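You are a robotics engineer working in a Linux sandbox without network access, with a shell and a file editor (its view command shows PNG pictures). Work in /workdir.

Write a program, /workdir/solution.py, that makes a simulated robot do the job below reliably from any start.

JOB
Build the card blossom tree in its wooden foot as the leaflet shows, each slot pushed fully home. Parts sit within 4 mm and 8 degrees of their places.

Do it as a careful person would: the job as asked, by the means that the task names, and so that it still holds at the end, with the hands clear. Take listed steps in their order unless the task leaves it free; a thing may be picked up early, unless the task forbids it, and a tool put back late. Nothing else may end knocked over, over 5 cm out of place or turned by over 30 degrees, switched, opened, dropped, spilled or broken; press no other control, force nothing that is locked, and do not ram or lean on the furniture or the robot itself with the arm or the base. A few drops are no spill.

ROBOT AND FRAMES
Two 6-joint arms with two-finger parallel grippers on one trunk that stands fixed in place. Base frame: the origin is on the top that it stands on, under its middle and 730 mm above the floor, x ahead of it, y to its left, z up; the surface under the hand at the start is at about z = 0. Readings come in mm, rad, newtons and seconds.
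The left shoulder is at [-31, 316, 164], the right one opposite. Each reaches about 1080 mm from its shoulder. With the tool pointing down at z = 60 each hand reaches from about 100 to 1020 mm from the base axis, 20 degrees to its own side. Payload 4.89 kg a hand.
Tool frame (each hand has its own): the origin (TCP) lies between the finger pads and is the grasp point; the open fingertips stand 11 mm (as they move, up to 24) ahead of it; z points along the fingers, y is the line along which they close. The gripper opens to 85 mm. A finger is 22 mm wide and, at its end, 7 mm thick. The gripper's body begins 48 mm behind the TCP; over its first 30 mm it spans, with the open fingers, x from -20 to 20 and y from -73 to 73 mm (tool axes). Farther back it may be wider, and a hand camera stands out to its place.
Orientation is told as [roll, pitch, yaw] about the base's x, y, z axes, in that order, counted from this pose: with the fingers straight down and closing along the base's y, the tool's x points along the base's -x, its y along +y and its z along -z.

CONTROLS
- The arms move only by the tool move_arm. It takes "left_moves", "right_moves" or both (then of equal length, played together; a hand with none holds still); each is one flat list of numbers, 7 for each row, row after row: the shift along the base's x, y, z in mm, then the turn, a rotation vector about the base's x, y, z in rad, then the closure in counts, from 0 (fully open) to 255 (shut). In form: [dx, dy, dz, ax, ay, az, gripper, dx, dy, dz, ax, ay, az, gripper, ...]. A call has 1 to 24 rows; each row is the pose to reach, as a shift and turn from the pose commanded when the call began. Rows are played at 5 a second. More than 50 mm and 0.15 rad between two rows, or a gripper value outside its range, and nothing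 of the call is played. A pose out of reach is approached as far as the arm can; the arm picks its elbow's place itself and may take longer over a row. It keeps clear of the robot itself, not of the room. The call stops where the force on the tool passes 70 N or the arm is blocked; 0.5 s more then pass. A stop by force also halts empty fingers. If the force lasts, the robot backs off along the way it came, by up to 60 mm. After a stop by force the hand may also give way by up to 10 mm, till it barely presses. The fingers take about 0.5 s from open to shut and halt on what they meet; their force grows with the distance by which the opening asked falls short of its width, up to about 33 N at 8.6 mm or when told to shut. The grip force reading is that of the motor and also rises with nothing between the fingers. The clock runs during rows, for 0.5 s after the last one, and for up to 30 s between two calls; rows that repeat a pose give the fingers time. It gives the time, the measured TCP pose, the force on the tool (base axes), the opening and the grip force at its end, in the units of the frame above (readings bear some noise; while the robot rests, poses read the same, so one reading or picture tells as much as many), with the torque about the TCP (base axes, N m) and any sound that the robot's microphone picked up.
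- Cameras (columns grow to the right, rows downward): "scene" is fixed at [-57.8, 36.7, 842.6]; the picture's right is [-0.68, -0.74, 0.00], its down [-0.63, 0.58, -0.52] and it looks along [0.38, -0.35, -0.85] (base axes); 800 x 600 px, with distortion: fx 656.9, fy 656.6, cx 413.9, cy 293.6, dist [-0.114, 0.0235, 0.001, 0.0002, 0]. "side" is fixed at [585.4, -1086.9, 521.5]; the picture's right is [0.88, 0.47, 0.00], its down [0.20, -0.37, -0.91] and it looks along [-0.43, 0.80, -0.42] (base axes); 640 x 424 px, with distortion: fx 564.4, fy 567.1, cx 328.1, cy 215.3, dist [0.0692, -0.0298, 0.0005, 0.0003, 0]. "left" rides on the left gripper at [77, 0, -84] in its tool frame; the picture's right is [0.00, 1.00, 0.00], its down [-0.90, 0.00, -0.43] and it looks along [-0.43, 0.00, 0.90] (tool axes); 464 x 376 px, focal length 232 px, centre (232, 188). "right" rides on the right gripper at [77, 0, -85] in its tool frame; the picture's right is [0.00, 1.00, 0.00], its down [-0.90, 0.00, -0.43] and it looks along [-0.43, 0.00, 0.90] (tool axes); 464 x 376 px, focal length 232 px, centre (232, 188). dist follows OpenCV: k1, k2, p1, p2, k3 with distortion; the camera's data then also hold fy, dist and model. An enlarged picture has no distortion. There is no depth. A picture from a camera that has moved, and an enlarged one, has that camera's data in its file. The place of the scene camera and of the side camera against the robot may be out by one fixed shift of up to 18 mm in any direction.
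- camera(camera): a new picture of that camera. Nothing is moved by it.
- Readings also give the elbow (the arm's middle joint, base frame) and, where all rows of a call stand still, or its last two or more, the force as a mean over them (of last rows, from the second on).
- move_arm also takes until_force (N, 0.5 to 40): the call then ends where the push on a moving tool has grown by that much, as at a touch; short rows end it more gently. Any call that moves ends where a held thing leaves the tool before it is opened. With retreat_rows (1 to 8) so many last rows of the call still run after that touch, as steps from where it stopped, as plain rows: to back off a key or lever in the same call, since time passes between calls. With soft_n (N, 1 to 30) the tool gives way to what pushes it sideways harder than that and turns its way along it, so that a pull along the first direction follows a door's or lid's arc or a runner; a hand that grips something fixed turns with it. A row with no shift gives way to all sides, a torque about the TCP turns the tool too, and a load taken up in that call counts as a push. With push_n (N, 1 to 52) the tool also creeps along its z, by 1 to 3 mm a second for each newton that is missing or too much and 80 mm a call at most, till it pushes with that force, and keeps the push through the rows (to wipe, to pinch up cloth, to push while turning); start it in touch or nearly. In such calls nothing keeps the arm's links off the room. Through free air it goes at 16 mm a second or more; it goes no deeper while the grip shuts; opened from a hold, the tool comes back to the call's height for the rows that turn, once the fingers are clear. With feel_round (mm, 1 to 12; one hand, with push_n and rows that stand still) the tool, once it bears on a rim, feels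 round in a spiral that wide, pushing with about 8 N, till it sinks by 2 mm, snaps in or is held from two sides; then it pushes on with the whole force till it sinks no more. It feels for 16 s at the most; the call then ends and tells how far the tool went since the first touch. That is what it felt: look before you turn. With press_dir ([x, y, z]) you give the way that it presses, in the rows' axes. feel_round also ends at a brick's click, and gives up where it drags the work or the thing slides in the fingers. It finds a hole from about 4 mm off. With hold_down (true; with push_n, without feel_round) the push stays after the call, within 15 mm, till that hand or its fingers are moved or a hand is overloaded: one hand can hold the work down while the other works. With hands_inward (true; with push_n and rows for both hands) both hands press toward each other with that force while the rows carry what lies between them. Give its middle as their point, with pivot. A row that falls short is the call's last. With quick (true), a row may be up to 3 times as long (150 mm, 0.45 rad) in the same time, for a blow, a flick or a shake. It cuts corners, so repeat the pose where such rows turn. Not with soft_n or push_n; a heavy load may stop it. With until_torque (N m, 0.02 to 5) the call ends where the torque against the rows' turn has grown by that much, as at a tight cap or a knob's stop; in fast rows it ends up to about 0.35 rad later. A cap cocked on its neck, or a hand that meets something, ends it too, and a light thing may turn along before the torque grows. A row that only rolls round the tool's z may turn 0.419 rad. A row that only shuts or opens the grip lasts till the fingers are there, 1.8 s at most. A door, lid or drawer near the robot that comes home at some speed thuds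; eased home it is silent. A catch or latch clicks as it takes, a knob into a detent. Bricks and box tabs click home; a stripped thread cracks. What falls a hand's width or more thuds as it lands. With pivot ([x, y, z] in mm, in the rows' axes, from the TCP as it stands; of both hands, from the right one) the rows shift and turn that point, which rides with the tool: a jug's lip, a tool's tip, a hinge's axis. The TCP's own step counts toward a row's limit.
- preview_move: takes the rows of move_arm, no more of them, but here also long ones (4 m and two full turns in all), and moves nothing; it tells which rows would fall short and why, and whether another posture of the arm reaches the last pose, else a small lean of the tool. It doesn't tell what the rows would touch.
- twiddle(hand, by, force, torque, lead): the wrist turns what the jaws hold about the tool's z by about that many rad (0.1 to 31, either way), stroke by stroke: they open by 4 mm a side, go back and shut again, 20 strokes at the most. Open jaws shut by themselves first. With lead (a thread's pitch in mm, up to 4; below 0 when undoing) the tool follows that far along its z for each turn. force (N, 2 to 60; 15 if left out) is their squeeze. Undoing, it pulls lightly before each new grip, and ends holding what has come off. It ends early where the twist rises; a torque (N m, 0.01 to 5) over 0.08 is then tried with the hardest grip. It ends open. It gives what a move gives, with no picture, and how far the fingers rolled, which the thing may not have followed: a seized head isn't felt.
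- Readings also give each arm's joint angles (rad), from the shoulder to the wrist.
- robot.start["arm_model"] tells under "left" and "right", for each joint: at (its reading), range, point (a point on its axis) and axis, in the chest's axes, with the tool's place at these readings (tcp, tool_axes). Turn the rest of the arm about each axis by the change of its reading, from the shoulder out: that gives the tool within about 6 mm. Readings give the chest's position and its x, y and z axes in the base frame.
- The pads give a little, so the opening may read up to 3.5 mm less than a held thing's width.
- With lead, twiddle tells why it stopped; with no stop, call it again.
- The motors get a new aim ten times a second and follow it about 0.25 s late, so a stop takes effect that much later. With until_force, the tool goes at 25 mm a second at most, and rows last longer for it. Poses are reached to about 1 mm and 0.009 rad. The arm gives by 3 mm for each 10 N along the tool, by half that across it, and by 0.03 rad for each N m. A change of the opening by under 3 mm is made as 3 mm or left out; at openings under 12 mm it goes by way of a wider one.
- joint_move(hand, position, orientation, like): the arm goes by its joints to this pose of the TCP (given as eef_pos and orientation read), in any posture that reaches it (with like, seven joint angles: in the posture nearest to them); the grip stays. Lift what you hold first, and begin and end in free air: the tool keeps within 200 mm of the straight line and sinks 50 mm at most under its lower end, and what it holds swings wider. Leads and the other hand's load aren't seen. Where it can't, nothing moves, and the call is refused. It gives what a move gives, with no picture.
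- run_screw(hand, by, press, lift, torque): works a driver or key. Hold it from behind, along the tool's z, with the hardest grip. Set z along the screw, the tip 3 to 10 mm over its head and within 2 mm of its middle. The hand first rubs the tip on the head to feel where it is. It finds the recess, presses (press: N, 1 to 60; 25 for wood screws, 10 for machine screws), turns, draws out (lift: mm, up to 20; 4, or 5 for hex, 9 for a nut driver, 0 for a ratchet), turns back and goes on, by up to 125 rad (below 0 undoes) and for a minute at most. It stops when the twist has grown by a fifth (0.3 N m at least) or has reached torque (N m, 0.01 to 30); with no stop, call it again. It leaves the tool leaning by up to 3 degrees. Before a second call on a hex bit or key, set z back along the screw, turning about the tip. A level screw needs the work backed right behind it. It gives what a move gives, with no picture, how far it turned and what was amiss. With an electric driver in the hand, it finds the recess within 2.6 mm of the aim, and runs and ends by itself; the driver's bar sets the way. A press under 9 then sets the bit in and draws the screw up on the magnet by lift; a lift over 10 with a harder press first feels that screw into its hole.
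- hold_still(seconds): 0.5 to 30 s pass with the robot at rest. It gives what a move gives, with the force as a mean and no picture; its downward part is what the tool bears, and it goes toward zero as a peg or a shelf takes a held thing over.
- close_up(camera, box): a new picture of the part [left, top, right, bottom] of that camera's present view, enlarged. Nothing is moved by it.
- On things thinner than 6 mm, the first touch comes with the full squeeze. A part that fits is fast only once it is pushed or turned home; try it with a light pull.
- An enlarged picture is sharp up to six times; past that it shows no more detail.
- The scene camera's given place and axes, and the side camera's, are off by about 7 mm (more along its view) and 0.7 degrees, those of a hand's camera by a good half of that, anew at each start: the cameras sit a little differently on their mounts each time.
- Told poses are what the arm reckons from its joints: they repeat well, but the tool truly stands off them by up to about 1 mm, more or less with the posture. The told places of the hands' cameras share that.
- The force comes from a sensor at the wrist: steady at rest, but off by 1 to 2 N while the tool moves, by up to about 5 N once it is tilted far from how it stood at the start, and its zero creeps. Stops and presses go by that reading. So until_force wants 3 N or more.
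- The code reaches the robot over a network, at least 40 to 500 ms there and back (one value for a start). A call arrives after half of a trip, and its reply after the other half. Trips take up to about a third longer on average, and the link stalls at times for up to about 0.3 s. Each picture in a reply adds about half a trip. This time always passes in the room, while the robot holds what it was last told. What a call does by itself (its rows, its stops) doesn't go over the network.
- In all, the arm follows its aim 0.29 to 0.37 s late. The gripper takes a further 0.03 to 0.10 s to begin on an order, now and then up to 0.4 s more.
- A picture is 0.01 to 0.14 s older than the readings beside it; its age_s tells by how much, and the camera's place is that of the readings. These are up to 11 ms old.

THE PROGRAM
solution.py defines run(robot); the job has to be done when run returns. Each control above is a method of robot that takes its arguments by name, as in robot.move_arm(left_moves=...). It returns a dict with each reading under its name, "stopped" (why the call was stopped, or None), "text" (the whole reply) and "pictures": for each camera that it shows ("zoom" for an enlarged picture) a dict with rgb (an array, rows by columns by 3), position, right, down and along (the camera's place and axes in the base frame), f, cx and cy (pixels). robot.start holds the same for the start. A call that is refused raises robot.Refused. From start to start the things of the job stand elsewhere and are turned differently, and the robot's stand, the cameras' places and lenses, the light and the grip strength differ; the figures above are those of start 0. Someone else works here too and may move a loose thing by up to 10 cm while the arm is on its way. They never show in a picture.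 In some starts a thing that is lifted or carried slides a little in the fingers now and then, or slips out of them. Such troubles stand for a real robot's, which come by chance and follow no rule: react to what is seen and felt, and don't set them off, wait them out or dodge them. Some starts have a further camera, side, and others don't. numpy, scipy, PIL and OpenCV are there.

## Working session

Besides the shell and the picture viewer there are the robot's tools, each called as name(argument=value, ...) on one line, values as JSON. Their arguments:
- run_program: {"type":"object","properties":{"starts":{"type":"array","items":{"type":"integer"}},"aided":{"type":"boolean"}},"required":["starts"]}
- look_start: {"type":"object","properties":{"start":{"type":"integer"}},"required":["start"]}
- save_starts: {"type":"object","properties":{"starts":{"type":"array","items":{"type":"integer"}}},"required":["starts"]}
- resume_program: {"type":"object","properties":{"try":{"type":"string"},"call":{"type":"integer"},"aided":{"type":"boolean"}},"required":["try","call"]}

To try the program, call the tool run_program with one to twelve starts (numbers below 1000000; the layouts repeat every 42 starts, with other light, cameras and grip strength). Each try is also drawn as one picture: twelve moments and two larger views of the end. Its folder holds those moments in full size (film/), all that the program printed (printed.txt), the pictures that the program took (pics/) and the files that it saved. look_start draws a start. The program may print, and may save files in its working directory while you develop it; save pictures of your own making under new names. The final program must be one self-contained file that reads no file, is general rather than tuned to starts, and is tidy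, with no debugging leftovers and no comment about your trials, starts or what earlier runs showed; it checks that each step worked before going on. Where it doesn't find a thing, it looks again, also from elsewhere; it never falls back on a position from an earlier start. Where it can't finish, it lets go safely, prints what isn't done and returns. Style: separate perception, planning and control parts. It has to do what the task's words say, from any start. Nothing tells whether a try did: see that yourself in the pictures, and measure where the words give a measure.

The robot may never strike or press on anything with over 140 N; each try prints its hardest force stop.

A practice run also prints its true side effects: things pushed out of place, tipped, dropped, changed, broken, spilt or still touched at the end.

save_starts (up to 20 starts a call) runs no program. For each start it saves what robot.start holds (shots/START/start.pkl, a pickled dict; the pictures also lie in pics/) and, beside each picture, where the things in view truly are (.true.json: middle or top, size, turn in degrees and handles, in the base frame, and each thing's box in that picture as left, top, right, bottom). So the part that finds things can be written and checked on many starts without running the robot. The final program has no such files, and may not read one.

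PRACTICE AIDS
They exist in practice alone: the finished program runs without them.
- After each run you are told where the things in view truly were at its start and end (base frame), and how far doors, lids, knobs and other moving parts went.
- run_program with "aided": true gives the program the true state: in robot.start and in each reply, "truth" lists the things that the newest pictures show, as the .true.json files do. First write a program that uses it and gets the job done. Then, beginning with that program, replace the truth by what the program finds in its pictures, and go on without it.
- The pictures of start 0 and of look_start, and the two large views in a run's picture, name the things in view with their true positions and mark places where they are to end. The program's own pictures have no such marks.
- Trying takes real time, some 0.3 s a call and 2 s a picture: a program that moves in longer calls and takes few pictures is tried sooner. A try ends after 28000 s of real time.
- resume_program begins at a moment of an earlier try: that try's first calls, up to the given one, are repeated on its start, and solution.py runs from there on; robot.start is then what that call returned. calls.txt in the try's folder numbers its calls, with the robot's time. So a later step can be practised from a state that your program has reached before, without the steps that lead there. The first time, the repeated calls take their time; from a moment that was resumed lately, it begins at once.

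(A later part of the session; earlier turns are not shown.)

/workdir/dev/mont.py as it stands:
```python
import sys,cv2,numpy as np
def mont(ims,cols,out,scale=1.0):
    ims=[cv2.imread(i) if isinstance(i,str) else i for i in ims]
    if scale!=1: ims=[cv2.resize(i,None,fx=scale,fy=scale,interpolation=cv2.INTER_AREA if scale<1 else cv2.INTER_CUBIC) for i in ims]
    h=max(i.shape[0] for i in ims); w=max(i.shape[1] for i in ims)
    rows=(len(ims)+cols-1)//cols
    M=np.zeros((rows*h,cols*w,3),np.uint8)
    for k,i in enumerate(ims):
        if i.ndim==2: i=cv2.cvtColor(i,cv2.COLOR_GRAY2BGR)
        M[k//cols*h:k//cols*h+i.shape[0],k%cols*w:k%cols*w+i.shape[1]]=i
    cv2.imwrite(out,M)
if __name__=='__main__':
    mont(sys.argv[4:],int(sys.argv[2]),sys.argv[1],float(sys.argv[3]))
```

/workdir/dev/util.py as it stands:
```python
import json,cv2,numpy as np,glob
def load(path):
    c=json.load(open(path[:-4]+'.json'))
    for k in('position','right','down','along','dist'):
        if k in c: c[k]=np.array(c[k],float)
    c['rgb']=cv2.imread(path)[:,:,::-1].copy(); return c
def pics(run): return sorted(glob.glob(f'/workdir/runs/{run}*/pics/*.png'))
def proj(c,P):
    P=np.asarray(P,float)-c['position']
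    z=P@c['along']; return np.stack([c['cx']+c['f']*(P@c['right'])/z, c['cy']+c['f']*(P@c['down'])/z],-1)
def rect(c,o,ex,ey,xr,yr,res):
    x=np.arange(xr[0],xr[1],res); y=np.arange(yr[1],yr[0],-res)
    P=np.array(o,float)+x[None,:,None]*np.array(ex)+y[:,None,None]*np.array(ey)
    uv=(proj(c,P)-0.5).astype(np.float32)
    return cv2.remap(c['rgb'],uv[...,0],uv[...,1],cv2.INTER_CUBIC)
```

```bash
cd /workdir; cat dev/src/40_scene.py dev/src/60_paths.py
```

```text
# ======================================================================================
# What the program knows about the table, and how much room that leaves
# ======================================================================================

WALL_X = 700.0
CLUTTER_HEIGHT = 146.0
UNSEEN_HEIGHT = 270.0
FAR = 60.0
OWN_ARM_MARGIN, OWN_PEDESTAL_MARGIN = 29.0, 16.0
ROOTS = ("foot", "stand", "rack5", "rack4", "leaflet")


@dataclass(frozen=True)
class Thing:
    """A thing on the table, in a hand, or on another thing.

    seat is its due pose in the frame of what it rests on; on the table, that is where it was found.
    """
    kind: str
    pose: np.ndarray
    on: str = None
    colour: str = None
    seat: np.ndarray = None

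    @property
    def shape(self):
        return SHAPES[self.kind]


@dataclass(frozen=True)
class ArmState:
    """Joints and opening of an arm; what it holds, and that part's pose in the tool frame."""
    joints: np.ndarray
    opening: float = 85.0
    part: str = None
    hold: np.ndarray = None


def moved_things(things, name, new_pose):
    """The things with one of them at a new pose; all that rests on it goes along."""
    change = new_pose @ inverse(things[name].pose)
    things = {**things, name: replace(things[name], pose=new_pose)}
    for other in [other for other, thing in things.items() if thing.on == name]:
        things = moved_things(things, other, change @ things[other].pose)
    return things


def sphere_gaps(a, b):
    """For each sphere of a (n, m, 4), the gap to the nearest sphere of b ((n,) k, 4)."""
    centres = np.swapaxes(b[..., :3], -1, -2)
    squares = (a[..., :3] ** 2).sum(-1)[..., None] + (centres ** 2).sum(-2)[..., None, :] - 2 * a[..., :3] @ centres
    return (np.sqrt(np.maximum(squares, 0)) - b[..., None, :, 3]).min(-1) - a[..., 3]


def placed_spheres(tools, spheres):
    centres = spheres[:, :3] @ np.swapaxes(tools[:, :3, :3], 1, 2) + tools[:, None, :3, 3]
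    return np.concatenate([centres, np.broadcast_to(spheres[:, 3:], centres.shape[:2] + (1,))], axis=-1)


@dataclass(frozen=True, eq=False)
class Scene:
    """Things by name, the state of both arms, and whether all things on the table have been found.

    least_room is the gap that plans leave to an arm's links, its gripper and its load.
    Changes give a new scene, so plans can look ahead.
    """
    things: dict
    arms: dict
    known: bool = True
    least_room: tuple = (8.0, 2.0, 2.0)

    def with_thing(self, name, thing):
        return replace(self, things={**self.things, name: thing})

    def with_arm(self, hand, **changes):
        return replace(self, arms={**self.arms, hand: replace(self.arms[hand], **changes)})

    def moved(self, name, new_pose):
        return replace(self, things=moved_things(self.things, name, new_pose))

    def found_at(self, name, place):
        """The scene with a thing at a new place on the table, which is its home from now on."""
        scene = self.moved(name, place)
        return scene.with_thing(name, replace(scene.things[name], seat=place))

    def without(self, name):
        return replace(self, things={key: thing for key, thing in self.things.items() if key != name})

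    def taken(self, hand, name, hold):
        scene = self.with_thing(name, replace(self.things[name], on=hand))
        return scene.with_arm(hand, part=name, hold=hold, opening=CARD_THICKNESS)

    def seated(self, name, on, seat):
        """The scene with a part let go in a seat, which is a pose in the frame of what it rests on."""
        thing = self.things[name]
        scene = self.with_thing(name, replace(thing, pose=self.things[on].pose @ seat, on=on, seat=seat))
        return scene.with_arm(thing.on, part=None, hold=None) if thing.on in HANDS else scene

    def root(self, name):
        """The thing on the table that carries this one."""
        on = self.things[name].on
        return self.root(on) if on in self.things else name

    def group(self, name):
        """A thing on the table and all that it carries."""
        return [other for other in self.things if self.root(other) == name]

    def tool(self, hand):
        return forward_kinematics(hand, self.arms[hand].joints)[0]

    def pose_of(self, name):
        thing = self.things[name]
        return self.tool(thing.on) @ self.arms[thing.on].hold if thing.on in HANDS else thing.pose

    def posed_things(self):
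        """The things, with those in a hand at the poses that the hands give them."""
        return {name: replace(thing, pose=self.pose_of(name)) for name, thing in self.things.items()}

    def arm_spheres(self, hand, shell_only=False):
        """Spheres around an arm and its gripper as they stand, and around its pedestal."""
        arm = self.arms[hand]
        links = link_spheres(hand, arm.joints)[0]
        return np.concatenate([links if shell_only else padded(links), pedestal_spheres(hand),
                               placed_spheres(self.tool(hand)[None], hand_spheres(arm.opening))[0]])

    def room_gaps(self, spheres):
        """Gaps to the table, the wall, and the space beside the racks where other things stand."""
        x, y, z, radius = np.moveaxis(spheres, -1, 0)
        gaps = np.minimum(z, WALL_X - x)
        if not self.known:
            near_base = np.hypot(x - ARM_BASE[0], np.abs(y) + ARM_BASE[1]) < 270
            gaps = np.minimum(gaps, z - np.where(near_base, 0, UNSEEN_HEIGHT))
        racks = [apply(self.things[rack].pose, SHAPES[rack].footprint)[:, 1].max() for rack in RACKS if rack in self.things]
        if racks:
            beside = np.maximum(max(racks) + 15 - y, 300 - x)
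            gaps = np.minimum(gaps, np.maximum(beside, z - CLUTTER_HEIGHT))
        behind = np.maximum(np.maximum(470 + 0.6 * z - x, z - 270), -y)
        return np.minimum(gaps, behind) - radius

    def thing_gaps(self, spheres, skip=()):
        gaps = np.full(spheres.shape[:-1], FAR)
        for name, thing in self.things.items():
            if name in skip:
                continue
            frame, shape = self.pose_of(name), thing.shape
            offsets = spheres[..., :3] - apply(frame, shape.centre)
            near = (offsets ** 2).sum(-1) < (shape.radius + spheres[..., 3] + FAR) ** 2
            if near.any():
                local = offsets[near] @ frame[:3, :3] + shape.centre
                gaps[near] = np.minimum(gaps[near], shape.distance(local) - spheres[near][:, 3])
        return gaps

    def clearances(self, hand, joints, touching=(), alone=False):
        """Smallest gaps of an arm's links, its gripper and its load, for each row of joints.

        The load may touch the things named in touching. With alone, the other arm is
        taken to be out of the way.
        """
        arm, other = self.arms[hand], self.arms[OTHER[hand]]
        joints = np.atleast_2d(joints)
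        tools = forward_kinematics(hand, joints)
        shell = link_spheres(hand, joints)
        links = padded(shell)
        gripper = placed_spheres(tools, hand_spheres(arm.opening))
        skip = {arm.part, other.part} if alone else {arm.part}
        other_arm = pedestal_spheres(OTHER[hand]) if alone else self.arm_spheres(OTHER[hand])

        def outside(spheres, ignored):
            return self.thing_gaps(spheres, ignored), self.room_gaps(spheres), sphere_gaps(spheres, other_arm)

        def least(*gaps):
            return np.min([column.min(1) for column in gaps], axis=0)

        link_gaps = least(*outside(links, skip), sphere_gaps(shell, MAST_SPHERES),
                          sphere_gaps(shell[:, LOWER_LINKS], TRUNK_SPHERES) + 6,
                          sphere_gaps(shell[:, NECK_LINKS], links[:, UPPER_LINKS]) + 8,
                          sphere_gaps(shell[:, NECK_LINKS], pedestal_spheres(hand)) + 8)
        gripper_gaps = least(*outside(gripper, skip), sphere_gaps(gripper, RESERVED_SPHERES),
                             sphere_gaps(gripper, shell[:, MAIN_LINKS]) - OWN_ARM_MARGIN,
                             sphere_gaps(gripper, pedestal_spheres(hand)) - OWN_PEDESTAL_MARGIN)
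        if not arm.part:
            return link_gaps, gripper_gaps, np.full(len(joints), FAR)
        load = placed_spheres(tools @ arm.hold, self.things[arm.part].shape.spheres())
        return link_gaps, gripper_gaps, least(*outside(load, skip | set(touching)), sphere_gaps(load, links[:, :39]),
                                              sphere_gaps(load, np.r_[MAST_SPHERES, pedestal_spheres(hand)]))


# ======================================================================================
# Planning: paths through free air
# ======================================================================================

TRAVEL_ROOM = 22.0
ROWS_PER_CALL = 23
JOINT_LEVERS = np.array([600.0, 700.0, 600.0, 400.0, 300.0, 150.0])


def joint_distance(a, b):
    """Roughly how far the hand travels between two sets of joint angles."""
    return np.linalg.norm((a - b) * JOINT_LEVERS, axis=-1)


def joint_line(a, b, step):
    return np.linspace(a, b, int(joint_distance(a, b) / step) + 2)


def held_parts(scene):
    return [arm.part for arm in scene.arms.values() if arm.part]


def shoulder_gaps(scene, hand, headings):
    """Gaps between the things on the table and the shoulder of an upright arm that swings round."""
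    joints = np.c_[headings, np.tile(REST[1:], (len(headings), 1))]
    return scene.thing_gaps(padded(link_spheres(hand, joints))[:, UPPER_LINKS], held_parts(scene)).min(1)


def find_route(scene, hand, goal):
    """Joint angles of the corners of a free path to the goal, or None."""
    start = scene.arms[hand].joints
    ends = np.array([start, goal])
    end_tools = forward_kinematics(hand, ends)
    end_gaps = np.array(scene.clearances(hand, ends)) - 1
    if end_gaps[:, 1].min() < 0:
        return None
    end_gaps[0] = np.minimum(end_gaps[0], shoulder_gaps(scene, hand, np.linspace(*ends[:, 0], 60)).min() - 1)
    least_heading = JOINT_LOW[0] if scene.known else ends[:, 0].min() - 0.01

    def free(joints):
        """The room asked for grows from what there is at both ends to TRAVEL_ROOM."""
        tcp = forward_kinematics(hand, joints)[:, None, :3, 3]
        growth = np.array([0, 0.06, 0.06])[:, None, None] * np.linalg.norm(tcp - end_tools[:, :3, 3], axis=-1)
        wanted = np.minimum((end_gaps[:, None, :] + growth).min(-1), TRAVEL_ROOM)
        roomy = (np.array(scene.clearances(hand, joints)) >= wanted).all(0)
        return roomy & well_posed(joints) & (joints[:, 0] >= least_heading)

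    raised = [shifted(tool, np.outer((50, 120, 220, 350), UP)) for tool in end_tools]
    raised, reached = inverse_kinematics(hand, np.concatenate(raised))
    drawn_in = [np.r_[end[0], REST[1:5], end[5]] for end in ends]
    helpers = np.concatenate([raised[reached], drawn_in])
    random = np.random.default_rng(0)
    nodes, verdicts = ends, {}
    for spread in (0.15, 0.3, 0.5, 0.7):
        nodes = np.concatenate([nodes, helpers[free(helpers)]])
        route = shortest_route(nodes, verdicts, lambda a, b: free(joint_line(a, b, 14.0)).all())
        if route is not None:
            return route
        helpers = nodes[random.integers(len(nodes), size=30)] + random.normal(0, spread, (30, 6))
    return None


def shortest_route(nodes, verdicts, passable):
    """Shortest way from node 0 to node 1. Only edges of promising routes are checked."""
    lengths = joint_distance(nodes[:, None], nodes) + 100
    for _ in range(150):
        for (a, b), verdict in verdicts.items():
            if not verdict:
                lengths[a, b] = lengths[b, a] = np.inf
        distances, previous = dijkstra(lengths, indices=1, return_predecessors=True)
        if np.isinf(distances[0]):
            return None
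        route = [0]
        while route[-1] != 1:
            route.append(previous[route[-1]])
        for edge in zip(route, route[1:]):
            if edge not in verdicts:
                verdicts[edge] = passable(nodes[edge[0]], nodes[edge[1]])
            if not verdicts[edge]:
                break
        else:
            return nodes[route]
    return None


def route_legs(scene, hand, route):
    """A route as legs of tool poses at even times: slower where it is tight, and eased at both ends."""
    for a, b in zip(route, route[1:]):
        joints = joint_line(a, b, 10.0)
        tools = forward_kinematics(hand, joints)
        stride = np.clip(1.6 * np.min(scene.clearances(hand, joints)[1:], axis=0), 18, 46)[1:]
        shifts, turns = np.array([gap(*pair) for pair in zip(tools, tools[1:])]).T
        swings = np.abs(joints[1] - joints[0]).max()
        times = np.r_[0, np.cumsum(np.maximum(np.maximum(shifts / stride, turns / 0.125), swings / 0.15))]
        legs = int(times[-1] / (ROWS_PER_CALL - 3)) + 1
        count = int(times[-1] / legs) + 3
        speeds = np.minimum(1, 0.36 * np.minimum(np.arange(count) + 1, count - np.arange(count)))
        for leg in range(legs):
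            moments = (leg + np.cumsum(speeds) / speeds.sum()) * times[-1] / legs
            shares = np.interp(moments, times, np.linspace(0, 1, len(times)))
            yield forward_kinematics(hand, a + np.outer(shares, b - a))


@functools.lru_cache(maxsize=None)
def lowest_heading(scene, hand):
    """How far an arm can swing outward from rest before its shoulder meets something."""
    headings = np.linspace(REST[0], JOINT_LOW[0], 120)
    blocked = shoulder_gaps(scene, hand, headings) < scene.least_room[0]
    return headings[np.argmax(blocked)] if blocked.any() else JOINT_LOW[0]


def roomy_poses(scene, hand, tools):
    """Those of these tool poses at which a hand can stand with room around it."""
    joints, good = inverse_kinematics(hand, tools)
    good &= joints[:, 0] > lowest_heading(scene, hand)
    if good.any():
        links, *others = scene.clearances(hand, joints[good])
        good[good] = (links > scene.least_room[0] + 2) & (np.min(others, axis=0) > TRAVEL_ROOM)
    return np.reshape(tools, (-1, 4, 4))[good]


# ======================================================================================
# Planning: where to look from
# ======================================================================================

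CLEAR_OF_FINGERS = 0.3
SURVEY_ROUNDS = [
    [((290, 60, 0), 520, -0.3, 0.1), ((320, -150, 0), 560, -0.5, 0.25), ((280, -480, 0), 630, -1.8, 0.58),
     ((260, -150, 0), 580, -2.7, 0.2)],
    [((250, 120, 0), 500, 1.6, 0.3), ((480, -220, 0), 560, -0.6, 0.45), ((250, -520, 0), 640, -1.5, 0.62),
     ((150, -150, 0), 520, 3.0, 0.4)]]


def viewing_tool(target, distance, azimuth, slope):
    """Tool pose whose camera sees the target, clear of the fingers, along an azimuth and a slope from straight down."""
    camera = level_pose(target[0], target[1], azimuth, target[2]) @ pose(turn=(0, -slope, 0))
    camera = camera @ np.array([[0, 1, 0, 0], [1, 0, 0, 0], [0, 0, -1, distance], [0, 0, 0, 1]])
    return camera @ pose(turn=(-CLEAR_OF_FINGERS, 0, 0)) @ inverse(CAMERA_MOUNT)


def views_around(scene, hand, target, distances, slope):
    """Tool poses that see the target from up to six sides, at the first of the distances that leaves room."""
    views = []
    for side, azimuth in enumerate(np.radians(np.arange(-150, 151, 60))):
        choices = [viewing_tool(target, distance, azimuth + aside, slope)
                   for aside in (0, 0.35, -0.35) for distance in distances[side % len(distances)]]
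        views += list(roomy_poses(scene, hand, choices)[:1])
    return sorted(views, key=lambda tool: inverse_kinematics(hand, tool)[0][0, 5])


def in_view(tools, points):
    """Whether points lie well within the picture of the hand's camera; one of the two may be many."""
    cameras = tools @ CAMERA_MOUNT
    local = ((points - cameras[..., :3, 3])[:, None, :] @ cameras[..., :3, :3])[:, 0]
    return (np.abs(local[:, :2]) * CAMERA_FOCAL < 0.42 * CAMERA_SIZE * local[:, 2:]).all(1)


def views_of_load(scene, viewer, root):
    """Tool poses that see the face of the part in the other hand and a thing beneath it, the best first."""
    part = scene.arms[OTHER[viewer]].part
    frame, shape, base = scene.pose_of(part), scene.things[part].shape, scene.things[root]
    centre, outline = apply(frame, shape.centre), apply(frame, shape.spheres()[:, :3])
    corners = apply(base.pose, base.shape.footprint + (2 * base.shape.half[2] + 2) * UP)
    robot = np.concatenate([scene.arm_spheres(OTHER[viewer], shell_only=True), pedestal_spheres(viewer), MAST_SPHERES])

    def share_seen(tool, points):
        eye = (tool @ CAMERA_MOUNT)[:3, 3]
        hidden = ~in_view(tool, points) | spheres_hide(robot, eye, points)
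        for thing in (thing for thing in scene.things.values() if thing.on not in HANDS):
            hidden |= thing.shape.hides(apply(inverse(thing.pose), eye), apply(inverse(thing.pose), points), 1.0)
        return 1 - hidden.mean()

    def merit(tool):
        way = (tool @ CAMERA_MOUNT)[:3, 3] - centre
        seen = share_seen(tool, outline) * (0.6 + 0.4 * share_seen(tool, corners))
        return abs(unit(way) @ frame[:3, 1]) * seen - np.linalg.norm(way) / 5000

    choices = [viewing_tool(0.6 * centre + 0.4 * base.pose[:3, 3], *view) for view in
               itertools.product((300, 400, 520), np.arange(18) * np.pi / 9, (0.6, 0.8, 1.0))]
    rated = sorted(((merit(tool), tool) for tool in roomy_poses(scene, viewer, choices)), key=lambda pair: -pair[0])
    return [tool for value, tool in rated if value > 0.15]
```

```bash
cd /workdir; cat dev/src/65_job_plan.py
```

```text
# ======================================================================================
# Planning: which hand takes which part, and how
# ======================================================================================

WORK_OPENING = 17.0
GOOD_ROOM = np.array([22.0, 6.5, 8.0])
HOVER_ROOM = 18.0
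LONGEST_DRAG = 42.0
WIDEST_TWIST = 0.35
DRAG_COST = 8.0
FAIR_COST = 20.0
WAITING_COST = 4.0


@dataclass(frozen=True, eq=False)
class Grasp:
    """The tool's pose in the frame of a part, and how awkward that is."""
    tool: np.ndarray
    cost: float


@dataclass(frozen=True)
class Pick:
    """Takes a part out of its seat; rise is the height over the seat at which the hand hovers."""
    hand: str
    part: str
    grasp: Grasp
    rise: float


@dataclass(frozen=True)
class Place:
    """Puts the part in a hand into a seat, which is a pose in the frame of what it is to rest on."""
    hand: str
    part: str
    on: str
    seat: np.ndarray
    rise: float


@dataclass(frozen=True)
class Drag(Pick):
    """Draws a thing over the table to a goal, by a part that sits in it."""
    goal: np.ndarray


@dataclass(frozen=True)
class Press(Pick):
    """Grips a part that sits badly and pushes it home."""


def grasps_round(spots, steepest):
    """Grasps that lean in a part's plane. A spot is (x, z, how far the fingertips pass it, cost)."""
    grasps = []
    for x, z, depth, cost in spots:
        for lean, roll in itertools.product(range(-steepest, steepest + 1, 15), (0, np.pi)):
            frame = pose((x, 0, z), (0, np.radians(lean), 0)) @ TOOL_DOWN
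            grasps.append(Grasp(frame @ pose((0, 0, depth - FINGERTIP), (0, 0, roll)), cost + (lean / 20) ** 2))
    return sorted(grasps, key=lambda grasp: grasp.cost)


BRANCH_SPOTS = [(55, 153, 12, 6), (-55, 153, 12, 6), (105, 113, 12, 14), (-105, 113, 12, 14)]
GRASPS = {"short": grasps_round([(0, 110, 19, 0), (0, 118, 12, 1.5)] + BRANCH_SPOTS, 60),
          "tall": grasps_round([(0, 185, 19, 0), (0, 193, 12, 1.5)] + BRANCH_SPOTS, 60),
          "disc": grasps_round([(0, 0, -5, 0)], 60)}


def cost_of(option):
    return option[0]


def passage(scenes, hand, tools, heading, touching=()):
    """Gaps (3, n) in all these scenes along a line of tool poses, as far as the arm can follow it."""
    joints, reached = inverse_kinematics(hand, tools)
    reached &= joints[:, 0] > heading
    reached[1:] &= np.abs(np.diff(joints, axis=0)).max(1) < 0.3
    joints = joints[np.logical_and.accumulate(reached)]
    gaps = np.full((3, len(joints)), FAR)
    for scene in scenes:
        if len(joints):
            gaps = np.minimum(gaps, scene.clearances(hand, joints, touching, alone=True))
        roomy = np.logical_and.accumulate((gaps.T >= scene.least_room).all(1))
        joints, gaps = joints[roomy], gaps[:, roomy]
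    return gaps


def tightness(gaps):
    return 6 * (np.maximum(1 - gaps.min(1) / GOOD_ROOM, 0) ** 2).sum()


def crosses_short_card(thing):
    return thing.kind == "tall" and thing.on == "foot"


def freeing_rise(thing):
    """The lift that takes a seated part well clear of its seat."""
    return 150.0 if crosses_short_card(thing) else 45.0


@functools.lru_cache(maxsize=None)
def plausible_grasps(scene, hand, name):
    """The grasps with which a hand can stand at a seated part, and can see the seat from above."""
    thing = scene.things[name]
    grasps = GRASPS[thing.kind]
    tools = thing.pose @ np.array([grasp.tool for grasp in grasps])
    joints, good = inverse_kinematics(hand, tools)
    good &= in_view(tools, thing.pose[:3, 3] - freeing_rise(thing) * UP)
    good &= joints[:, 0] > lowest_heading(scene, hand)
    if good.any():
        gaps = scene.with_arm(hand, opening=WORK_OPENING).clearances(hand, joints[good], alone=True)
        good[good] = (np.transpose(gaps) >= scene.least_room).all(1)
    return set(itertools.compress(grasps, good))


@functools.lru_cache(maxsize=None)
def access(scene, hand, name, grasp):
    """Cost of taking a seated part out, or of putting it in, and the height to hover over its seat."""
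    thing = scene.things[name]
    first = round(freeing_rise(thing) / 15)
    rises = 15.0 * np.arange(first + 7)
    tools = shifted(thing.pose @ grasp.tool, np.outer(rises, UP))
    scenes = scene.with_arm(hand, opening=WORK_OPENING), scene.taken(hand, name, inverse(grasp.tool))
    supports = (thing.on, "short") if crosses_short_card(thing) else (thing.on,)
    gaps = passage(scenes, hand, tools, lowest_heading(scene, hand), supports)
    if gaps.shape[1] <= first:
        return np.inf, None
    room = np.minimum(gaps[1:, first:].min(0), HOVER_ROOM)
    hover = first + np.argmax(room > room.max() - 2)
    return tightness(gaps[:, :hover + 1]), rises[hover]


def best_transfer(source, target, hand, name, limit=np.inf):
    """Cost and grasp for taking a part from its seat in one scene to its seat in another."""
    best = None
    if source.arms[hand].part or source.things[name].on in HANDS:
        return np.inf, None
    for grasp in GRASPS[source.things[name].kind]:
        if grasp.cost >= limit:
            break
        if not all(grasp in plausible_grasps(scene, hand, name) for scene in (source, target)):
            continue
        cost = grasp.cost + access(source, hand, name, grasp)[0]
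        if cost < limit:
            cost += access(target, hand, name, grasp)[0]
        if cost < limit:
            limit, best = cost, grasp
    return (limit if best else np.inf), best


def carry(source, target, hand, name, limit=np.inf):
    """Cost and steps for one part, from where it is in one scene to its seat in another."""
    if source.arms[hand].part == name:
        cost, grasp, steps = None, Grasp(inverse(source.arms[hand].hold), 0.0), []
    else:
        cost, grasp = best_transfer(source, target, hand, name, limit)
        if grasp is None:
            return np.inf, []
        steps = [Pick(hand, name, grasp, access(source, hand, name, grasp)[1])]
    placing, rise = access(target, hand, name, grasp)
    return (cost if steps else placing), steps + [Place(hand, name, target.things[name].on, target.things[name].seat, rise)]


def cheapest_carry(source, targets, hands, name, limit=np.inf):
    best = (np.inf, [])
    for hand, target in itertools.product(hands, targets):
        option = carry(source, target, hand, name, min(limit, best[0]))
        if option[0] < best[0]:
            best = option
    return best


def quarter_in_foot(scene, card):
    return round(wrap(yaw_of(scene.things[card].pose) - yaw_of(scene.things["foot"].pose)) / (np.pi / 2))


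def dragged(scene, name, goal):
    return scene if goal is None else scene.moved(name, goal)


def after(scene, steps):
    """The scene once these steps are done."""
    for step in steps:
        if isinstance(step, Place):
            scene = scene.seated(step.part, step.on, step.seat)
        elif isinstance(step, Drag):
            scene = scene.moved(scene.root(step.part), step.goal)
    return scene


def plan_drag(scene, name, goal, hands=HANDS):
    """Cost and steps for drawing a thing on the table to a goal, if it has one."""
    if goal is None:
        return 0.0, []
    way = goal[:3, 3] - scene.things[name].pose[:3, 3]
    parts = [part for part, thing in scene.things.items() if thing.on == name]
    if not parts:
        return np.inf, []
    handle = "tall" if "tall" in parts else max(parts, key=lambda part: scene.things[part].pose[:3, 3] @ way)
    moved = scene.moved(name, goal)
    cost, grasp, hand = min((best_transfer(scene, moved, hand, handle, 12.0) + (hand,) for hand in hands), key=cost_of)
    if grasp is None:
        return np.inf, []
    return DRAG_COST + cost / 2, [Drag(hand, handle, grasp, access(scene, hand, handle, grasp)[1], goal)]


def plan_cards(scene, quarter, goal, limit):
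    """Cost and steps for the cards that are not in the foot yet, and for drawing the foot to its goal.

    quarter tells the short card's slot.
    """
    if scene.things["tall"].on == "foot":
        return plan_drag(scene, "foot", goal)
    started = scene.things["short"].on == "foot"
    halves = [scene] if started else [scene.seated("short", "foot", foot_seat(quarter + turn)) for turn in (0, 2)]
    half = dragged(halves[0], "foot", goal)
    trees = [half.seated("tall", "foot", foot_seat(quarter + turn)) for turn in (1, 3)]

    def short_card(source, targets, hands, room):
        cost, steps = (0.0, []) if started else cheapest_carry(source, targets, hands, "short", room)
        more, drag = plan_drag(after(source, steps), "foot", goal, hands) if cost < room else (0.0, [])
        return cost + more, steps + drag

    cost, tall = cheapest_carry(half, trees, HANDS, "tall", limit)
    more, short = short_card(scene, halves, HANDS, limit - cost)
    best = (cost + more, short + tall)
    if started or held_parts(scene):
        return best
    # The short card in the foot can bar the way back to the stand: then both are taken out first.
    no_short, no_tall = scene.without("short"), scene.without("tall")
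    halves = [half.without("tall") for half in halves]
    for hand, tall_first in itertools.product(HANDS, (False, True)):
        room = min(limit, best[0]) - WAITING_COST
        cost, tall = cheapest_carry(scene if tall_first else no_short, trees, [hand], "tall", room)
        more, short = short_card(no_tall if tall_first else scene, halves, [OTHER[hand]], room - cost)
        if cost + more < room:
            picks = tall[:1] + short[:1] if tall_first else short[:1] + tall[:1]
            best = (cost + more + WAITING_COST, picks + short[1:] + tall[1:])
    return best


def open_tips(scene):
    """The tips without a disc, in the leaflet's order."""
    return [tip for tip in TIPS
            if not any(thing.on == tip.card and gap(thing.seat, tip.seat())[0] < 1 for thing in scene.things.values())]


def plan_disc(scene, tip):
    """Cost and steps for one tip, if a disc is left for it. Each hand favours the discs on its own side."""
    discs = [name for name, thing in scene.things.items() if thing.colour == tip.colour and thing.on not in CARDS]
    best = (np.inf if discs else 0.0, [])
    discs = [name for name in discs if name in held_parts(scene)] or discs
    for hand, handicap in zip(HANDS, (0.0, 1.5)):
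        for name in sorted(discs, key=lambda name: scene.things[name].pose[1, 3] * MIRROR[hand][1]):
            targets = [scene.seated(name, tip.card, tip.seat() @ level_pose(0, 0, turn)) for turn in (0, np.pi)]
            cost, steps = cheapest_carry(scene, targets, [hand], name, best[0] - handicap - 0.5)
            if cost + handicap < best[0]:
                best = (cost + handicap, steps)
    return best


def plan_discs(scene, limit=np.inf):
    """Cost and steps for the open tips. A tip that the others bar is served first among its colour."""
    tips = open_tips(scene)
    for _ in range(4):
        cost, steps = 0.0, []
        for tip in tips:
            more, disc_steps = plan_disc(after(scene, steps), tip)
            cost, steps = cost + more, steps + disc_steps
            if cost >= limit:
                break
        else:
            return cost, steps
        first = [other.colour for other in tips].index(tip.colour)
        if np.isfinite(cost) or tips[first] == tip:
            break
        tips.insert(first, tips.pop(tips.index(tip)))
    return np.inf, []


def free_goals(scene, name, distances, directions, twists=(0,)):
    """Poses close to its home to which a thing can be drawn over the table without meeting another."""
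    group = scene.group(name)
    outline, _ = sample_outline(SHAPES[name].footprint[:, :2], 12.0)
    spheres = [np.c_[outline, np.tile((20.0, 2.0), (len(outline), 1))]]
    spheres += [placed_spheres((inverse(scene.things[name].pose) @ scene.things[part].pose)[None],
                               scene.things[part].shape.spheres())[0] for part in group if part != name]
    robot = np.concatenate([MAST_SPHERES] + [pedestal_spheres(hand) for hand in HANDS])
    for distance, direction, twist in itertools.product(distances, directions, twists):
        goal = scene.things[name].seat @ level_pose(distance * np.cos(direction), distance * np.sin(direction), twist)
        passed = placed_spheres(np.array([blend(scene.things[name].pose, goal, 0.5), goal]), np.concatenate(spheres))
        if min(scene.thing_gaps(passed, group).min(), sphere_gaps(passed, robot).min()) > 6:
            yield goal


def free_rack(scene, rack):
    """Steps after which each disc of a rack can be taken."""
    def open_to_a_hand(then):
        return all(any(np.isfinite(best_transfer(then, then, hand, disc)[0]) for hand in HANDS)
                   for disc in then.group(rack) if disc != rack)

    if not held_parts(scene) and not open_to_a_hand(scene):
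        for goal in free_goals(scene, rack, [LONGEST_DRAG], (np.pi / 2, -np.pi / 2)):
            cost, steps = plan_drag(scene, rack, goal)
            if np.isfinite(cost) and open_to_a_hand(after(scene, steps)):
                return steps
    return []


def with_cards_in(scene, quarter):
    """The scene as it will be once both cards are in the foot."""
    for turn, card in enumerate(CARDS):
        if scene.things[card].on != "foot":
            scene = scene.seated(card, "foot", foot_seat(quarter + turn))
    return scene


def roomy_foot_goals(scene, quarter):
    """Some goals for the foot, the first of which leave the hands most ways to reach the tree's tips."""
    def ways(goal):
        tree = with_cards_in(scene.moved("foot", goal), quarter)
        tips = [tip for tip in open_tips(tree) if tip.colour == "pink"] or open_tips(tree)
        trials = [tree.with_thing("trial", Thing("disc", np.eye(4))).seated("trial", tip.card, tip.seat()) for tip in tips]
        return min((sum(len(plausible_grasps(trial, hand, "trial")) for hand in HANDS) for trial in trials), default=1)

    def distance_from_arm(goal):
        return np.linalg.norm(goal[:3, 3] - ARM_BASE)

    goals = free_goals(scene, "foot", (LONGEST_DRAG / 2, LONGEST_DRAG), np.arange(16) * np.pi / 8,
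                       (0, WIDEST_TWIST, -WIDEST_TWIST))
    rated = [(ways(goal), goal) for goal in sorted(goals, key=distance_from_arm, reverse=True)[:36]]
    return [goal for count, goal in sorted(rated, key=cost_of, reverse=True) if count][:12]


def plan_trunk(scene):
    """The steps that put the cards in, with the foot where its tips can be reached; or None."""
    quarters = [quarter_in_foot(scene, "short")] if scene.things["short"].on == "foot" else [0, 1]
    best_cost, best_steps, trees = 1000.0, None, []

    def foot_goals():
        yield None
        for number, goal in enumerate(roomy_foot_goals(scene, quarters[0]) if best_cost > FAIR_COST else ()):
            if best_cost > FAIR_COST + 2 * (number + 1):
                yield goal

    for goal in foot_goals():
        for quarter in quarters:
            disc_cost = plan_discs(with_cards_in(dragged(scene, "foot", goal), quarter), best_cost)[0]
            if disc_cost < best_cost:
                trees.append((disc_cost, quarter, goal))
                cost, steps = plan_cards(scene, quarter, goal, best_cost - disc_cost)
                if disc_cost + cost < best_cost:
                    best_cost, best_steps = disc_cost + cost, steps
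    if best_cost < FAIR_COST + 2 * DRAG_COST:
        return best_steps
    for stand_goal in free_goals(scene, "stand", [LONGEST_DRAG], np.arange(8) * np.pi / 4):
        drag_cost, drag = plan_drag(scene, "stand", stand_goal)
        for disc_cost, quarter, goal in sorted(trees, key=cost_of)[:6]:
            spent = drag_cost + disc_cost
            if spent < best_cost:
                cost, steps = plan_cards(after(scene, drag), quarter, goal, best_cost - spent)
                if spent + cost < best_cost:
                    best_cost, best_steps = spent + cost, drag + steps
    return best_steps


def plan_job(scene):
    """The steps that finish the tree, or None. Things that stand too tight are drawn aside a little."""
    for cached in (access, plausible_grasps, lowest_heading):
        cached.cache_clear()
    if any(card not in scene.things for card in CARDS):
        return None
    steps = []
    for rack in RACKS:
        steps += free_rack(after(scene, steps), rack)
    trunk = plan_trunk(after(scene, steps))
    if trunk is None:
        return None
    cost, discs = plan_discs(after(scene, steps + trunk))
    return steps + trunk + discs if np.isfinite(cost) else None


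def plan_put_back(scene, hand, origin):
    """The step that returns the part in a hand to the seat that it came from, if there is a way."""
    name = scene.arms[hand].part
    seats = [origin.seat @ level_pose(0, 0, turn) for turn in (0, np.pi)]
    return cheapest_carry(scene, [scene.seated(name, origin.on, seat) for seat in seats], [hand], name)[1]


def plan_press(scene, name):
    """The step that pushes a part home, if there is a way."""
    return [Press(pick.hand, name, pick.grasp, pick.rise) for pick in cheapest_carry(scene, [scene], HANDS, name)[1][:1]]


def mating_pose(scene, step):
    """Where to set a part down. The tall card meets both the foot and the short card, which has some play in it."""
    seat = scene.things[step.on].pose @ step.seat
    if (step.part, step.on) != ("tall", "foot"):
        return seat
    crossing = (0, 0, CROSSING_HEIGHT)
    return shifted(seat, (apply(scene.things["short"].pose, crossing) - apply(seat, crossing)) * (0.5, 0.5, 0))


def free_spots(scene, hand):
    """Tool poses that hold a hand's part just over a free spot of the table, the roomiest first."""
    arm = scene.arms[hand]
    height = 30 - scene.things[arm.part].shape.outline[:, 1].min()
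    places = itertools.product(range(100, 550, 75), range(-650, 100, 75), np.arange(6) * np.pi / 3)
    tools = roomy_poses(scene, hand, [level_pose(*place, height) @ inverse(arm.hold) for place in places])
    centres = np.array([thing.pose[:2, 3] for thing in scene.things.values() if thing.on is None])
    return sorted(tools, key=lambda tool: -np.linalg.norm(centres - (tool @ arm.hold)[:2, 3], axis=1).min())


def lookout(scene, hand, hover):
    """The highest pose straight over a hovering hand's that leaves it as much room."""
    tools = shifted(hover, np.outer(np.arange(0, 121, 20), UP))
    gaps = passage([scene], hand, tools, lowest_heading(scene, hand))
    enough = (gaps >= np.minimum(gaps[:, :1], HOVER_ROOM) - 1).all(0)
    return tools[np.flatnonzero(enough).max(initial=0)]
```

```bash
cd /workdir; cat dev/src/55_sight.py dev/x_log.py; cat dev/v2.py dev/common.py
```

```text
# ======================================================================================
# Perception: finding the things
# ======================================================================================

TABLE_AREA = ((-20, -760), (520, 330))
LEAFLET_AREA = ((420, -520, -0.45), (680, 100, 0.45))
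NEARBY = np.array([130.0, 130.0, 0.8])
FROM_AFAR, FROM_NEAR = (6, 4, 2.5, 1.5, 0.8, 0.4), (2.5, 1.5, 0.8, 0.4)
SURE_SCORE, FOUND_SCORE, LEAST_SCORE = 0.5, 0.42, 0.3
UPPER_MIDDLE = np.array([77, 0, 387, 251])
IN_FINGERS = np.array([10.0, 0.3, 10.0, 0.003, 0.2, 0.003])
IN_SEAT = np.array([1.0, 1.0, 4.0, 0.04, 0.04, 0.02])
PLACE_TOLERANCE, TURN_TOLERANCE = 4.0, np.radians(8)
FACE_ON = pose(turn=(np.pi / 2, 0, 0))


def unpacked_kit():
    """All things with the parts that they hold at first, far off the table until they are found."""
    away = pose((-5000, 0, 0))
    things = {root: Thing(root, away) for root in ROOTS}
    for index, card in enumerate(CARDS):
        things[card] = Thing(card, away @ stand_seat(index), "stand", seat=stand_seat(index))
    for rack, count in RACKS.items():
        for index in range(count):
            seat = rack_seat(rack, index)
            things[f"disc {index + 1} of {rack}"] = Thing("disc", away @ seat, rack, seat=seat)
    return things


def vacant(things, root, places):
    """Those places at which no other thing stands."""
    centres = np.c_[places[:, :2], np.full(len(places), 15.0)]
    gaps = [SHAPES[other].distance(apply(inverse(things[other].pose), centres)) for other in ROOTS if other != root]
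    return places[np.min(gaps, axis=0) > 25]


def tint(fit, name):
    """How red and how yellow a card or disc looks in the pictures of a fit."""
    thing, samples = fit.things[name], [np.zeros((1, 3))]
    for index, picture in enumerate(fit.pictures):
        camera = fit.camera(index)
        facing = unit(apply(inverse(thing.pose), camera[:3, 3]))[1]
        points = apply(thing.pose, thing.shape.face() + (0, np.sign(facing) * CARD_THICKNESS / 2, 0))
        points = points[picture.unhidden(camera, fit.things, name, points) & (abs(facing) > 0.2)]
        columns, rows = np.round(picture.project(camera, points, points)[0]).astype(int).T
        samples.append(picture.colours[rows, columns])
    return np.median(np.concatenate(samples), axis=0)[1:]


def coloured(fit):
    """The things of a fit, with the discs sorted into the colours that the tips take."""
    tints = {name: tint(fit, name) for name, thing in fit.things.items() if thing.kind == "disc"}
    yellow = max(tints, key=lambda name: tints[name][1] - 0.4 * tints[name][0])
    order = sorted(set(tints) - {yellow}, key=lambda name: -tints[name][0]) + [yellow]
    return {**fit.things, **{name: replace(fit.things[name], colour=tip.colour) for name, tip in zip(order, TIPS)}}


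class Sight:
    """Takes pictures with the hands' cameras, and tells from them where things are."""

    def __init__(self, robot):
        self.robot = robot
        self.mounts = {hand: np.eye(4) for hand in HANDS}
        self.calibrated = set()

    def picture(self, scene, hand, box=None):
        if box is None:
            return Picture(self.robot.camera(camera=hand)["pictures"][hand], hand, scene)
        return Picture(self.robot.close_up(camera=hand, box=box.tolist())["pictures"]["zoom"], hand, scene)

    def picture_of(self, scene, hand, names):
        """A picture that is enlarged to these things."""
        points = np.concatenate([apply(scene.pose_of(name), scene.things[name].shape.edges.points) for name in names])
        local = apply(inverse(scene.tool(hand) @ CAMERA_MOUNT), points)
        shares = local[:, :2] / np.maximum(local[:, 2:], 30) * CAMERA_FOCAL / CAMERA_SIZE + 0.5
        low, high = np.clip(shares.min(0) - 0.04, 0, 1), np.clip(shares.max(0) + 0.04, 0, 1)
        half = max((high - low).max() / 2, 0.1)
        middle = np.clip((low + high) / 2, half, 1 - half)
        box = np.r_[(middle - half) * CAMERA_SIZE, (middle + half) * CAMERA_SIZE]
        return self.picture(scene, hand, box if half < 0.47 else None)

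    def fit(self, things, names, pictures, spreads):
        hand = pictures[0].hand
        play = {name: play_of(things[name]) for name in names}
        mount_play = np.full(6, FIRM) if hand in self.calibrated else MOUNT_ERROR
        return Fit(things, play, pictures, self.mounts[hand], mount_play).run(spreads)

    def search(self, scene, root, pictures, low, high):
        """The best fit of a thing and its parts between two bounds (x, y, yaw)."""
        things, group = scene.posed_things(), scene.group(root)
        views = [(picture, picture.told @ self.mounts[picture.hand]) for picture in pictures]
        places = likely_places(views, telling_edges(things, group), vacant(things, root, grid_of_places(low, high)))
        fits = [self.fit(moved_things(things, root, level_pose(*place)), group, pictures, FROM_AFAR[:-1])
                for place in places]
        return max(fits, key=lambda fit: fit.score(group))

    def find_anywhere(self, scene, root, pictures):
        """The scene with a thing found anywhere on the table, or None."""
        period = np.pi / 2 if root == "foot" else np.pi
        first_yaw = yaw_of(scene.things[root].pose) - period / 2
        bounds = LEAFLET_AREA if root == "leaflet" else np.c_[TABLE_AREA, (first_yaw, first_yaw + period)]
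        fit, group = self.search(scene, root, pictures, *bounds), scene.group(root)
        if fit.score(group) < FOUND_SCORE:
            return None
        green_is_short = root == "stand" and not scene.known and tint(fit, "tall")[0] > tint(fit, "short")[0]
        return scene.found_at(root, fit.things[root].pose @ level_pose(0, 0, np.pi * green_is_short))

    def calibrate(self, scene, hand, pictures):
        """Finds how a camera sits on its hand, and with that the exact places and the colours of the things."""
        fit = self.fit(scene.posed_things(), [name for name in scene.things if name != "leaflet"], pictures, FROM_AFAR)
        self.mounts[hand] = fit.mount
        self.calibrated.add(hand)
        plain = any(thing.kind == "disc" and thing.colour is None for thing in scene.things.values())
        return replace(scene, things=coloured(fit) if plain else fit.things)

    def glance(self, scene, hand):
        """The scene with those things found anew that a wide picture shows to have left their places."""
        pictures = [self.picture(scene, hand)]
        for root in ROOTS:
            group, frame = scene.group(root), scene.things[root].pose
            fit = self.fit(scene.posed_things(), group, pictures, FROM_NEAR[:-1])
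            if fit.shown[root] > 60 and fit.score(group) < SURE_SCORE:
                middle = np.r_[frame[:2, 3], yaw_of(frame)]
                other = self.search(scene, root, pictures, middle - NEARBY, middle + NEARBY)
                if other.score(group) > max(fit.score(group) + 0.1, FOUND_SCORE):
                    scene = scene.found_at(root, other.things[root].pose)
        return scene

    def look(self, scene, hand, root):
        """A fit of a thing and its parts to an enlarged picture."""
        group = scene.group(root)
        return self.fit(scene.posed_things(), group, [self.picture_of(scene, hand, group)], FROM_NEAR)

    def held_pose(self, scene, viewer, part, root):
        """The pose of a part that may have slid in the other hand's fingers, measured against a thing; or None."""
        things, group = scene.posed_things(), scene.group(root)
        pictures = [self.picture_of(scene, viewer, group + [part]), self.picture_of(scene, viewer, [part])]
        steady = {name: 0.3 * play_of(things[name]) if name != root else np.full(6, FIRM) for name in group}
        mount = Fit(things, steady, pictures[:1], self.mounts[viewer], 0.4 * MOUNT_ERROR).run(FROM_NEAR).mount
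        edges = things[part].shape.edges
        plane = things[part].pose @ pose(things[part].shape.centre) @ FACE_ON
        into = inverse(plane) @ things[part].pose
        order = np.random.default_rng(0).permutation(np.flatnonzero(edges.creases))
        outline = apply(into, edges.points[order]), edges.tangents[order] @ into[:3, :3].T
        views = [(pictures[0], inverse(plane) @ pictures[0].told @ mount)]
        places = likely_places(views, outline, grid_of_places((-36, -36, -0.52), (37, 37, 0.53)))
        fits = []
        for x, y, turn in [(0, 0, 0)] + [(x, y, turn + more) for x, y, turn in places for more in (0, -0.25, 0.25)]:
            slid = {**things, part: replace(things[part], pose=plane @ level_pose(x, y, turn) @ into)}
            fits.append(Fit(slid, {part: IN_FINGERS}, pictures, mount).run(FROM_NEAR))
        best = max(fits, key=lambda fit: fit.score([part]))
        return best.things[part].pose if best.score([part]) > LEAST_SCORE else None

    def badly_seated(self, scene, pictures):
        """The parts of the tree that these pictures show off their seats, or not at all."""
        parts = [name for name in scene.group("foot") if name != "foot"]
        play = {"foot": ON_TABLE, **dict.fromkeys(parts, IN_SEAT)}
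        fit = Fit(scene.posed_things(), play, pictures, self.mounts[pictures[0].hand]).run(FROM_AFAR[1:])

        def sits_well(name):
            thing = fit.things[name]
            distance, angle = gap(thing.pose, fit.things[thing.on].pose @ thing.seat)
            return fit.support[name] > LEAST_SCORE and distance < PLACE_TOLERANCE and angle < TURN_TOLERANCE

        return [name for name in parts if not sits_well(name)]


# ---------------- development logging ----------------
import pickle, time, sys, traceback
LOG=[]; MOVES=[]; SUM=[]; JOB=[]
def callers(n=6):
    f=sys._getframe(2); names=[]
    while f and len(names)<n:
        if not f.f_code.co_name.startswith(('<','x_')): names.append(f.f_code.co_name)
        f=f.f_back
    return names
def dump_scene(scene):
    return dict(things={n:(t.kind,t.pose,t.on,t.colour,t.seat) for n,t in scene.things.items()},arms={h:(a.joints,a.opening,a.part,a.hold) for h,a in scene.arms.items()})
class Spy:
    def __init__(s,robot): s.r=robot; s.start=robot.start; s.Refused=robot.Refused; s.last=robot.start; s.n=0
    def __getattr__(s,k):
        def x_call(**kw):
            s.n+=1; s.last=r=getattr(s.r,k)(**kw)
            if k in('move_arm','hold_still'):
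                MOVES.append(dict(n=s.n,kind=k,kw={a:(np.round(b[-7:],2).tolist(),len(b)//7) if a.endswith('moves') else b for a,b in kw.items()},by=callers(),
                    r={a:b for a,b in r.items() if a not in('pictures','text')},text=[l for l in r.get('text','').split('\n') if not l.startswith(('left','right','chest','clock'))]))
            return r
        return x_call
_picture=Sight.picture
def x_picture(self,scene,hand,box=None):
    p=_picture(self,scene,hand,box)
    LOG.append(dict(n=self.robot.n,hand=hand,by=callers(),truth=self.robot.last.get('truth'),mount=self.mounts[hand],**dump_scene(scene))); return p
Sight.picture=x_picture
_look=Sight.look
def x_look(self,scene,hand,root):
    f=_look(self,scene,hand,root); LOG[-1].update(root=root,score=f.score(scene.group(root)),support=f.support,shown=f.shown,fit={n:f.things[n].pose for n in f.play}); return f
Sight.look=x_look
_held=Sight.held_pose
def x_held(self,scene,viewer,part,root):
    p=_held(self,scene,viewer,part,root); print('  held',part,None if p is None else (twist_of(inverse(scene.pose_of(part))@p)*[1,1,1,57,57,57]).round(1)); return p
Sight.held_pose=x_held
_push=Arms.push_down
def x_push(self,hand,home,force):
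    n=self.robot.n; _push(self,hand,home,force); SUM.append(f"{hand[0]}{self.height(hand)-home:.1f}"+'*'*((self.robot.n-n-2)//2))
Arms.push_down=x_push
_bad=Sight.badly_seated
def x_bad(self,scene,pictures):
    r=_bad(self,scene,pictures); SUM.append(f'[{len(pictures)} views {r}]'); return r
Sight.badly_seated=x_bad
_perform=Job.perform
def x_perform(self,step):
    try: _perform(self,step)
    except Trouble: print(f"  at call {self.arms.robot.n} {type(step).__name__} {step.hand} {step.part}"); raise
    if isinstance(step,Drag): SUM.append('drag:'+self.table.root(step.part))
    if isinstance(step,Place) and SUM[-1][0]!='[': SUM[-1]+=f"/{LOG[-1].get('support',{}).get(step.part,9):.1f}"
Job.perform=x_perform
_init=Job.__init__
def x_init(self,robot): _init(self,robot); JOB.append(self)
Job.__init__=x_init
_run=run
def run(robot):
    t=time.time(); spy=Spy(robot)
    try: _run(spy)
    except Exception: print(traceback.format_exc()[-900:])
    finally:
        pickle.dump(LOG,open('log.pkl','wb')); pickle.dump(MOVES,open('moves.pkl','wb'))
        print(*SUM); print('min score',round(min([e['score'] for e in LOG if 'score' in e] or [0]),2),'calls',spy.n,'real',round(time.time()-t),'clock',JOB[0].arms.reading['clock'])
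import sys; sys.path.insert(0,'/workdir/dev')
from common import *
from util import load
from mont import mont
import numpy as np,cv2
np.set_printoptions(precision=2,suppress=True,linewidth=200)
S=load_src('[1-7]*.py')
def scene_of(e,known=True): return S.Scene({n:S.Thing(*t) for n,t in e['things'].items()},{h:S.ArmState(*a) for h,a in e['arms'].items()},known)
def log(run):
    L=pickle.load(open(f'/workdir/runs/{run}/log.pkl','rb')); F=sorted((p for p in glob.glob(f'/workdir/runs/{run}/pics/*.png') if '/000_' not in p),key=lambda p:int(os.path.basename(p).split('_')[0]))
    if len(F)!=len(L): print('pictures',len(F),'log',len(L))
    for e,p in zip(L,F): e['path']=p
    return L
def moves(run): return pickle.load(open(f'/workdir/runs/{run}/moves.pkl','rb'))
def pic(run,e):
    p=e['path']; c=load(p); P=S.Picture(c,e['hand'],scene_of(e)); P.rgb=c['rgb']; P.path=p; return P
def overlay(pic,camera,things,names=None,scale=2,spread=0.8):
    im=cv2.resize(pic.rgb[:,:,::-1],None,fx=scale,fy=scale,interpolation=cv2.INTER_CUBIC)
    for n in names or things:
        t=things[n]; m=pic.visible_edges(camera,things,n)
        if not m.any(): continue
        P=S.apply(t.pose,t.shape.edges.points[m]); T=t.shape.edges.tangents[m]@t.pose[:3,:3].T
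        px,runs,d=pic.project(camera,P,T); nr=S.unit(runs[:,::-1]*(1,-1)); off,su=pic.edge_offsets(px,nr,np.full(len(px),spread))
        for p,s in zip(px,su):
            cv2.circle(im,tuple(np.round(((p+0.5)*scale-0.5)*16).astype(int).tolist()),int(8*scale),(0,255,0) if s>0.5 else (0,0,255),-1,cv2.LINE_AA,4)
    return im
def show_moves(run,a,b):
    for m in moves(run):
        if a<=m['n']<=b:
            h='left' if 'left_moves' in m['kw'] else 'right' if 'right_moves' in m['kw'] else None; r=m['r']
            if h: print(m['n'],h[0],'<'.join(x for x in m['by'] if x not in('play','follow'))[:38],m['kw'][h+'_moves'][0][:3],m['kw'][h+'_moves'][1],r[h+'_eef_pos'],r[h+'_contact_force'],r[h+'_width'],(r['stopped'] or '')[:30])
import sys,pickle,glob,json,os,time
def load_src(pat='[1-9]*.py'):
    g={}
    src=''.join(open(f).read() for f in sorted(glob.glob('/workdir/dev/src/'+pat)))
    open('/tmp/_src.py','w').write(src)
    import importlib.util
    spec=importlib.util.spec_from_file_location('S','/tmp/_src.py'); m=importlib.util.module_from_spec(spec); sys.modules['S']=m; spec.loader.exec_module(m); return m
def truth(s):
    th={}
    for f in glob.glob(f'/workdir/shots/{s}/pics/*.true.json'):
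        for t in json.load(open(f))['things']:
            th[(t['name'],tuple(t['centre']))]=t
    return list(th.values())
LAYOUTS=[s for s in range(42) if s!=36]
def true_scene(S,s):
    np=S.np
    th=truth(s); d=pickle.load(open(f'/workdir/shots/{s}/start.pkl','rb'))
    g=lambda n:[t for t in th if t['name']==n]
    P=lambda t,dy=0:S.level_pose(t['centre'][0],t['centre'][1],np.radians(t['yaw']+dy))
    T={}
    T['foot']=S.Thing('foot',P(g('tree foot')[0]))
    a,b=g('short trunk card')[0],g('tall trunk card')[0]
    c=(np.array(a['centre'])+b['centre'])/2; st=S.level_pose(c[0],c[1],np.radians(a['yaw']))
    T['stand']=S.Thing('stand',st); T['short']=S.Thing('short',st@S.stand_seat(0),'stand'); T['tall']=S.Thing('tall',st@S.stand_seat(1),'stand')
    ds=g('blossom disc'); ds.sort(key=lambda t:0)
    groups=[]
    for t in ds:
        for gr in groups:
            if any(np.linalg.norm(np.array(t['centre'])-u['centre'])<45 for u in gr): gr.append(t);break
        else: groups.append([t])
    while len(groups)>2:
        for i,j in S.itertools.combinations(range(len(groups)),2):
            if any(np.linalg.norm(np.array(t['centre'])-u['centre'])<45 for u in groups[i] for t in groups[j]): groups[i]+=groups.pop(j);break
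    for gr in groups:
        r='rack%d'%len(gr); c=np.mean([t['centre'] for t in gr],0); rp=S.level_pose(c[0],c[1],np.radians(gr[0]['yaw']))
        T[r]=S.Thing(r,rp)
        for i in range(len(gr)): T[f'{r}.{i}']=S.Thing('disc',rp@S.rack_seat(r,i),r,{5:['pink','white','white','pink','yellow'],4:['white','pink','pink','white']}[len(gr)][i])
    L=[t for t in g('leaflet') if t['centre'][1]<200] or [{'centre':[560,-300],'yaw':-90}]
    T['leaflet']=S.Thing('leaflet',P(L[0],90))
    for n in S.ROOTS: T[n]=S.replace(T[n],seat=T[n].pose)
    for i,c in enumerate(S.CARDS): T[c]=S.replace(T[c],seat=S.stand_seat(i))
    for r in S.RACKS:
        for i in range(S.RACKS[r]): T[f'{r}.{i}']=S.replace(T[f'{r}.{i}'],seat=S.rack_seat(r,i))
    return S.Scene(T,{h:S.ArmState(np.delete(d['arm_model'][h]['at'],2)) for h in S.HANDS}),d
def log_scene(S,e):
    return S.Scene({n:S.Thing(*t) for n,t in e['things'].items()},{h:S.ArmState(*a) for h,a in e['arms'].items()})
```

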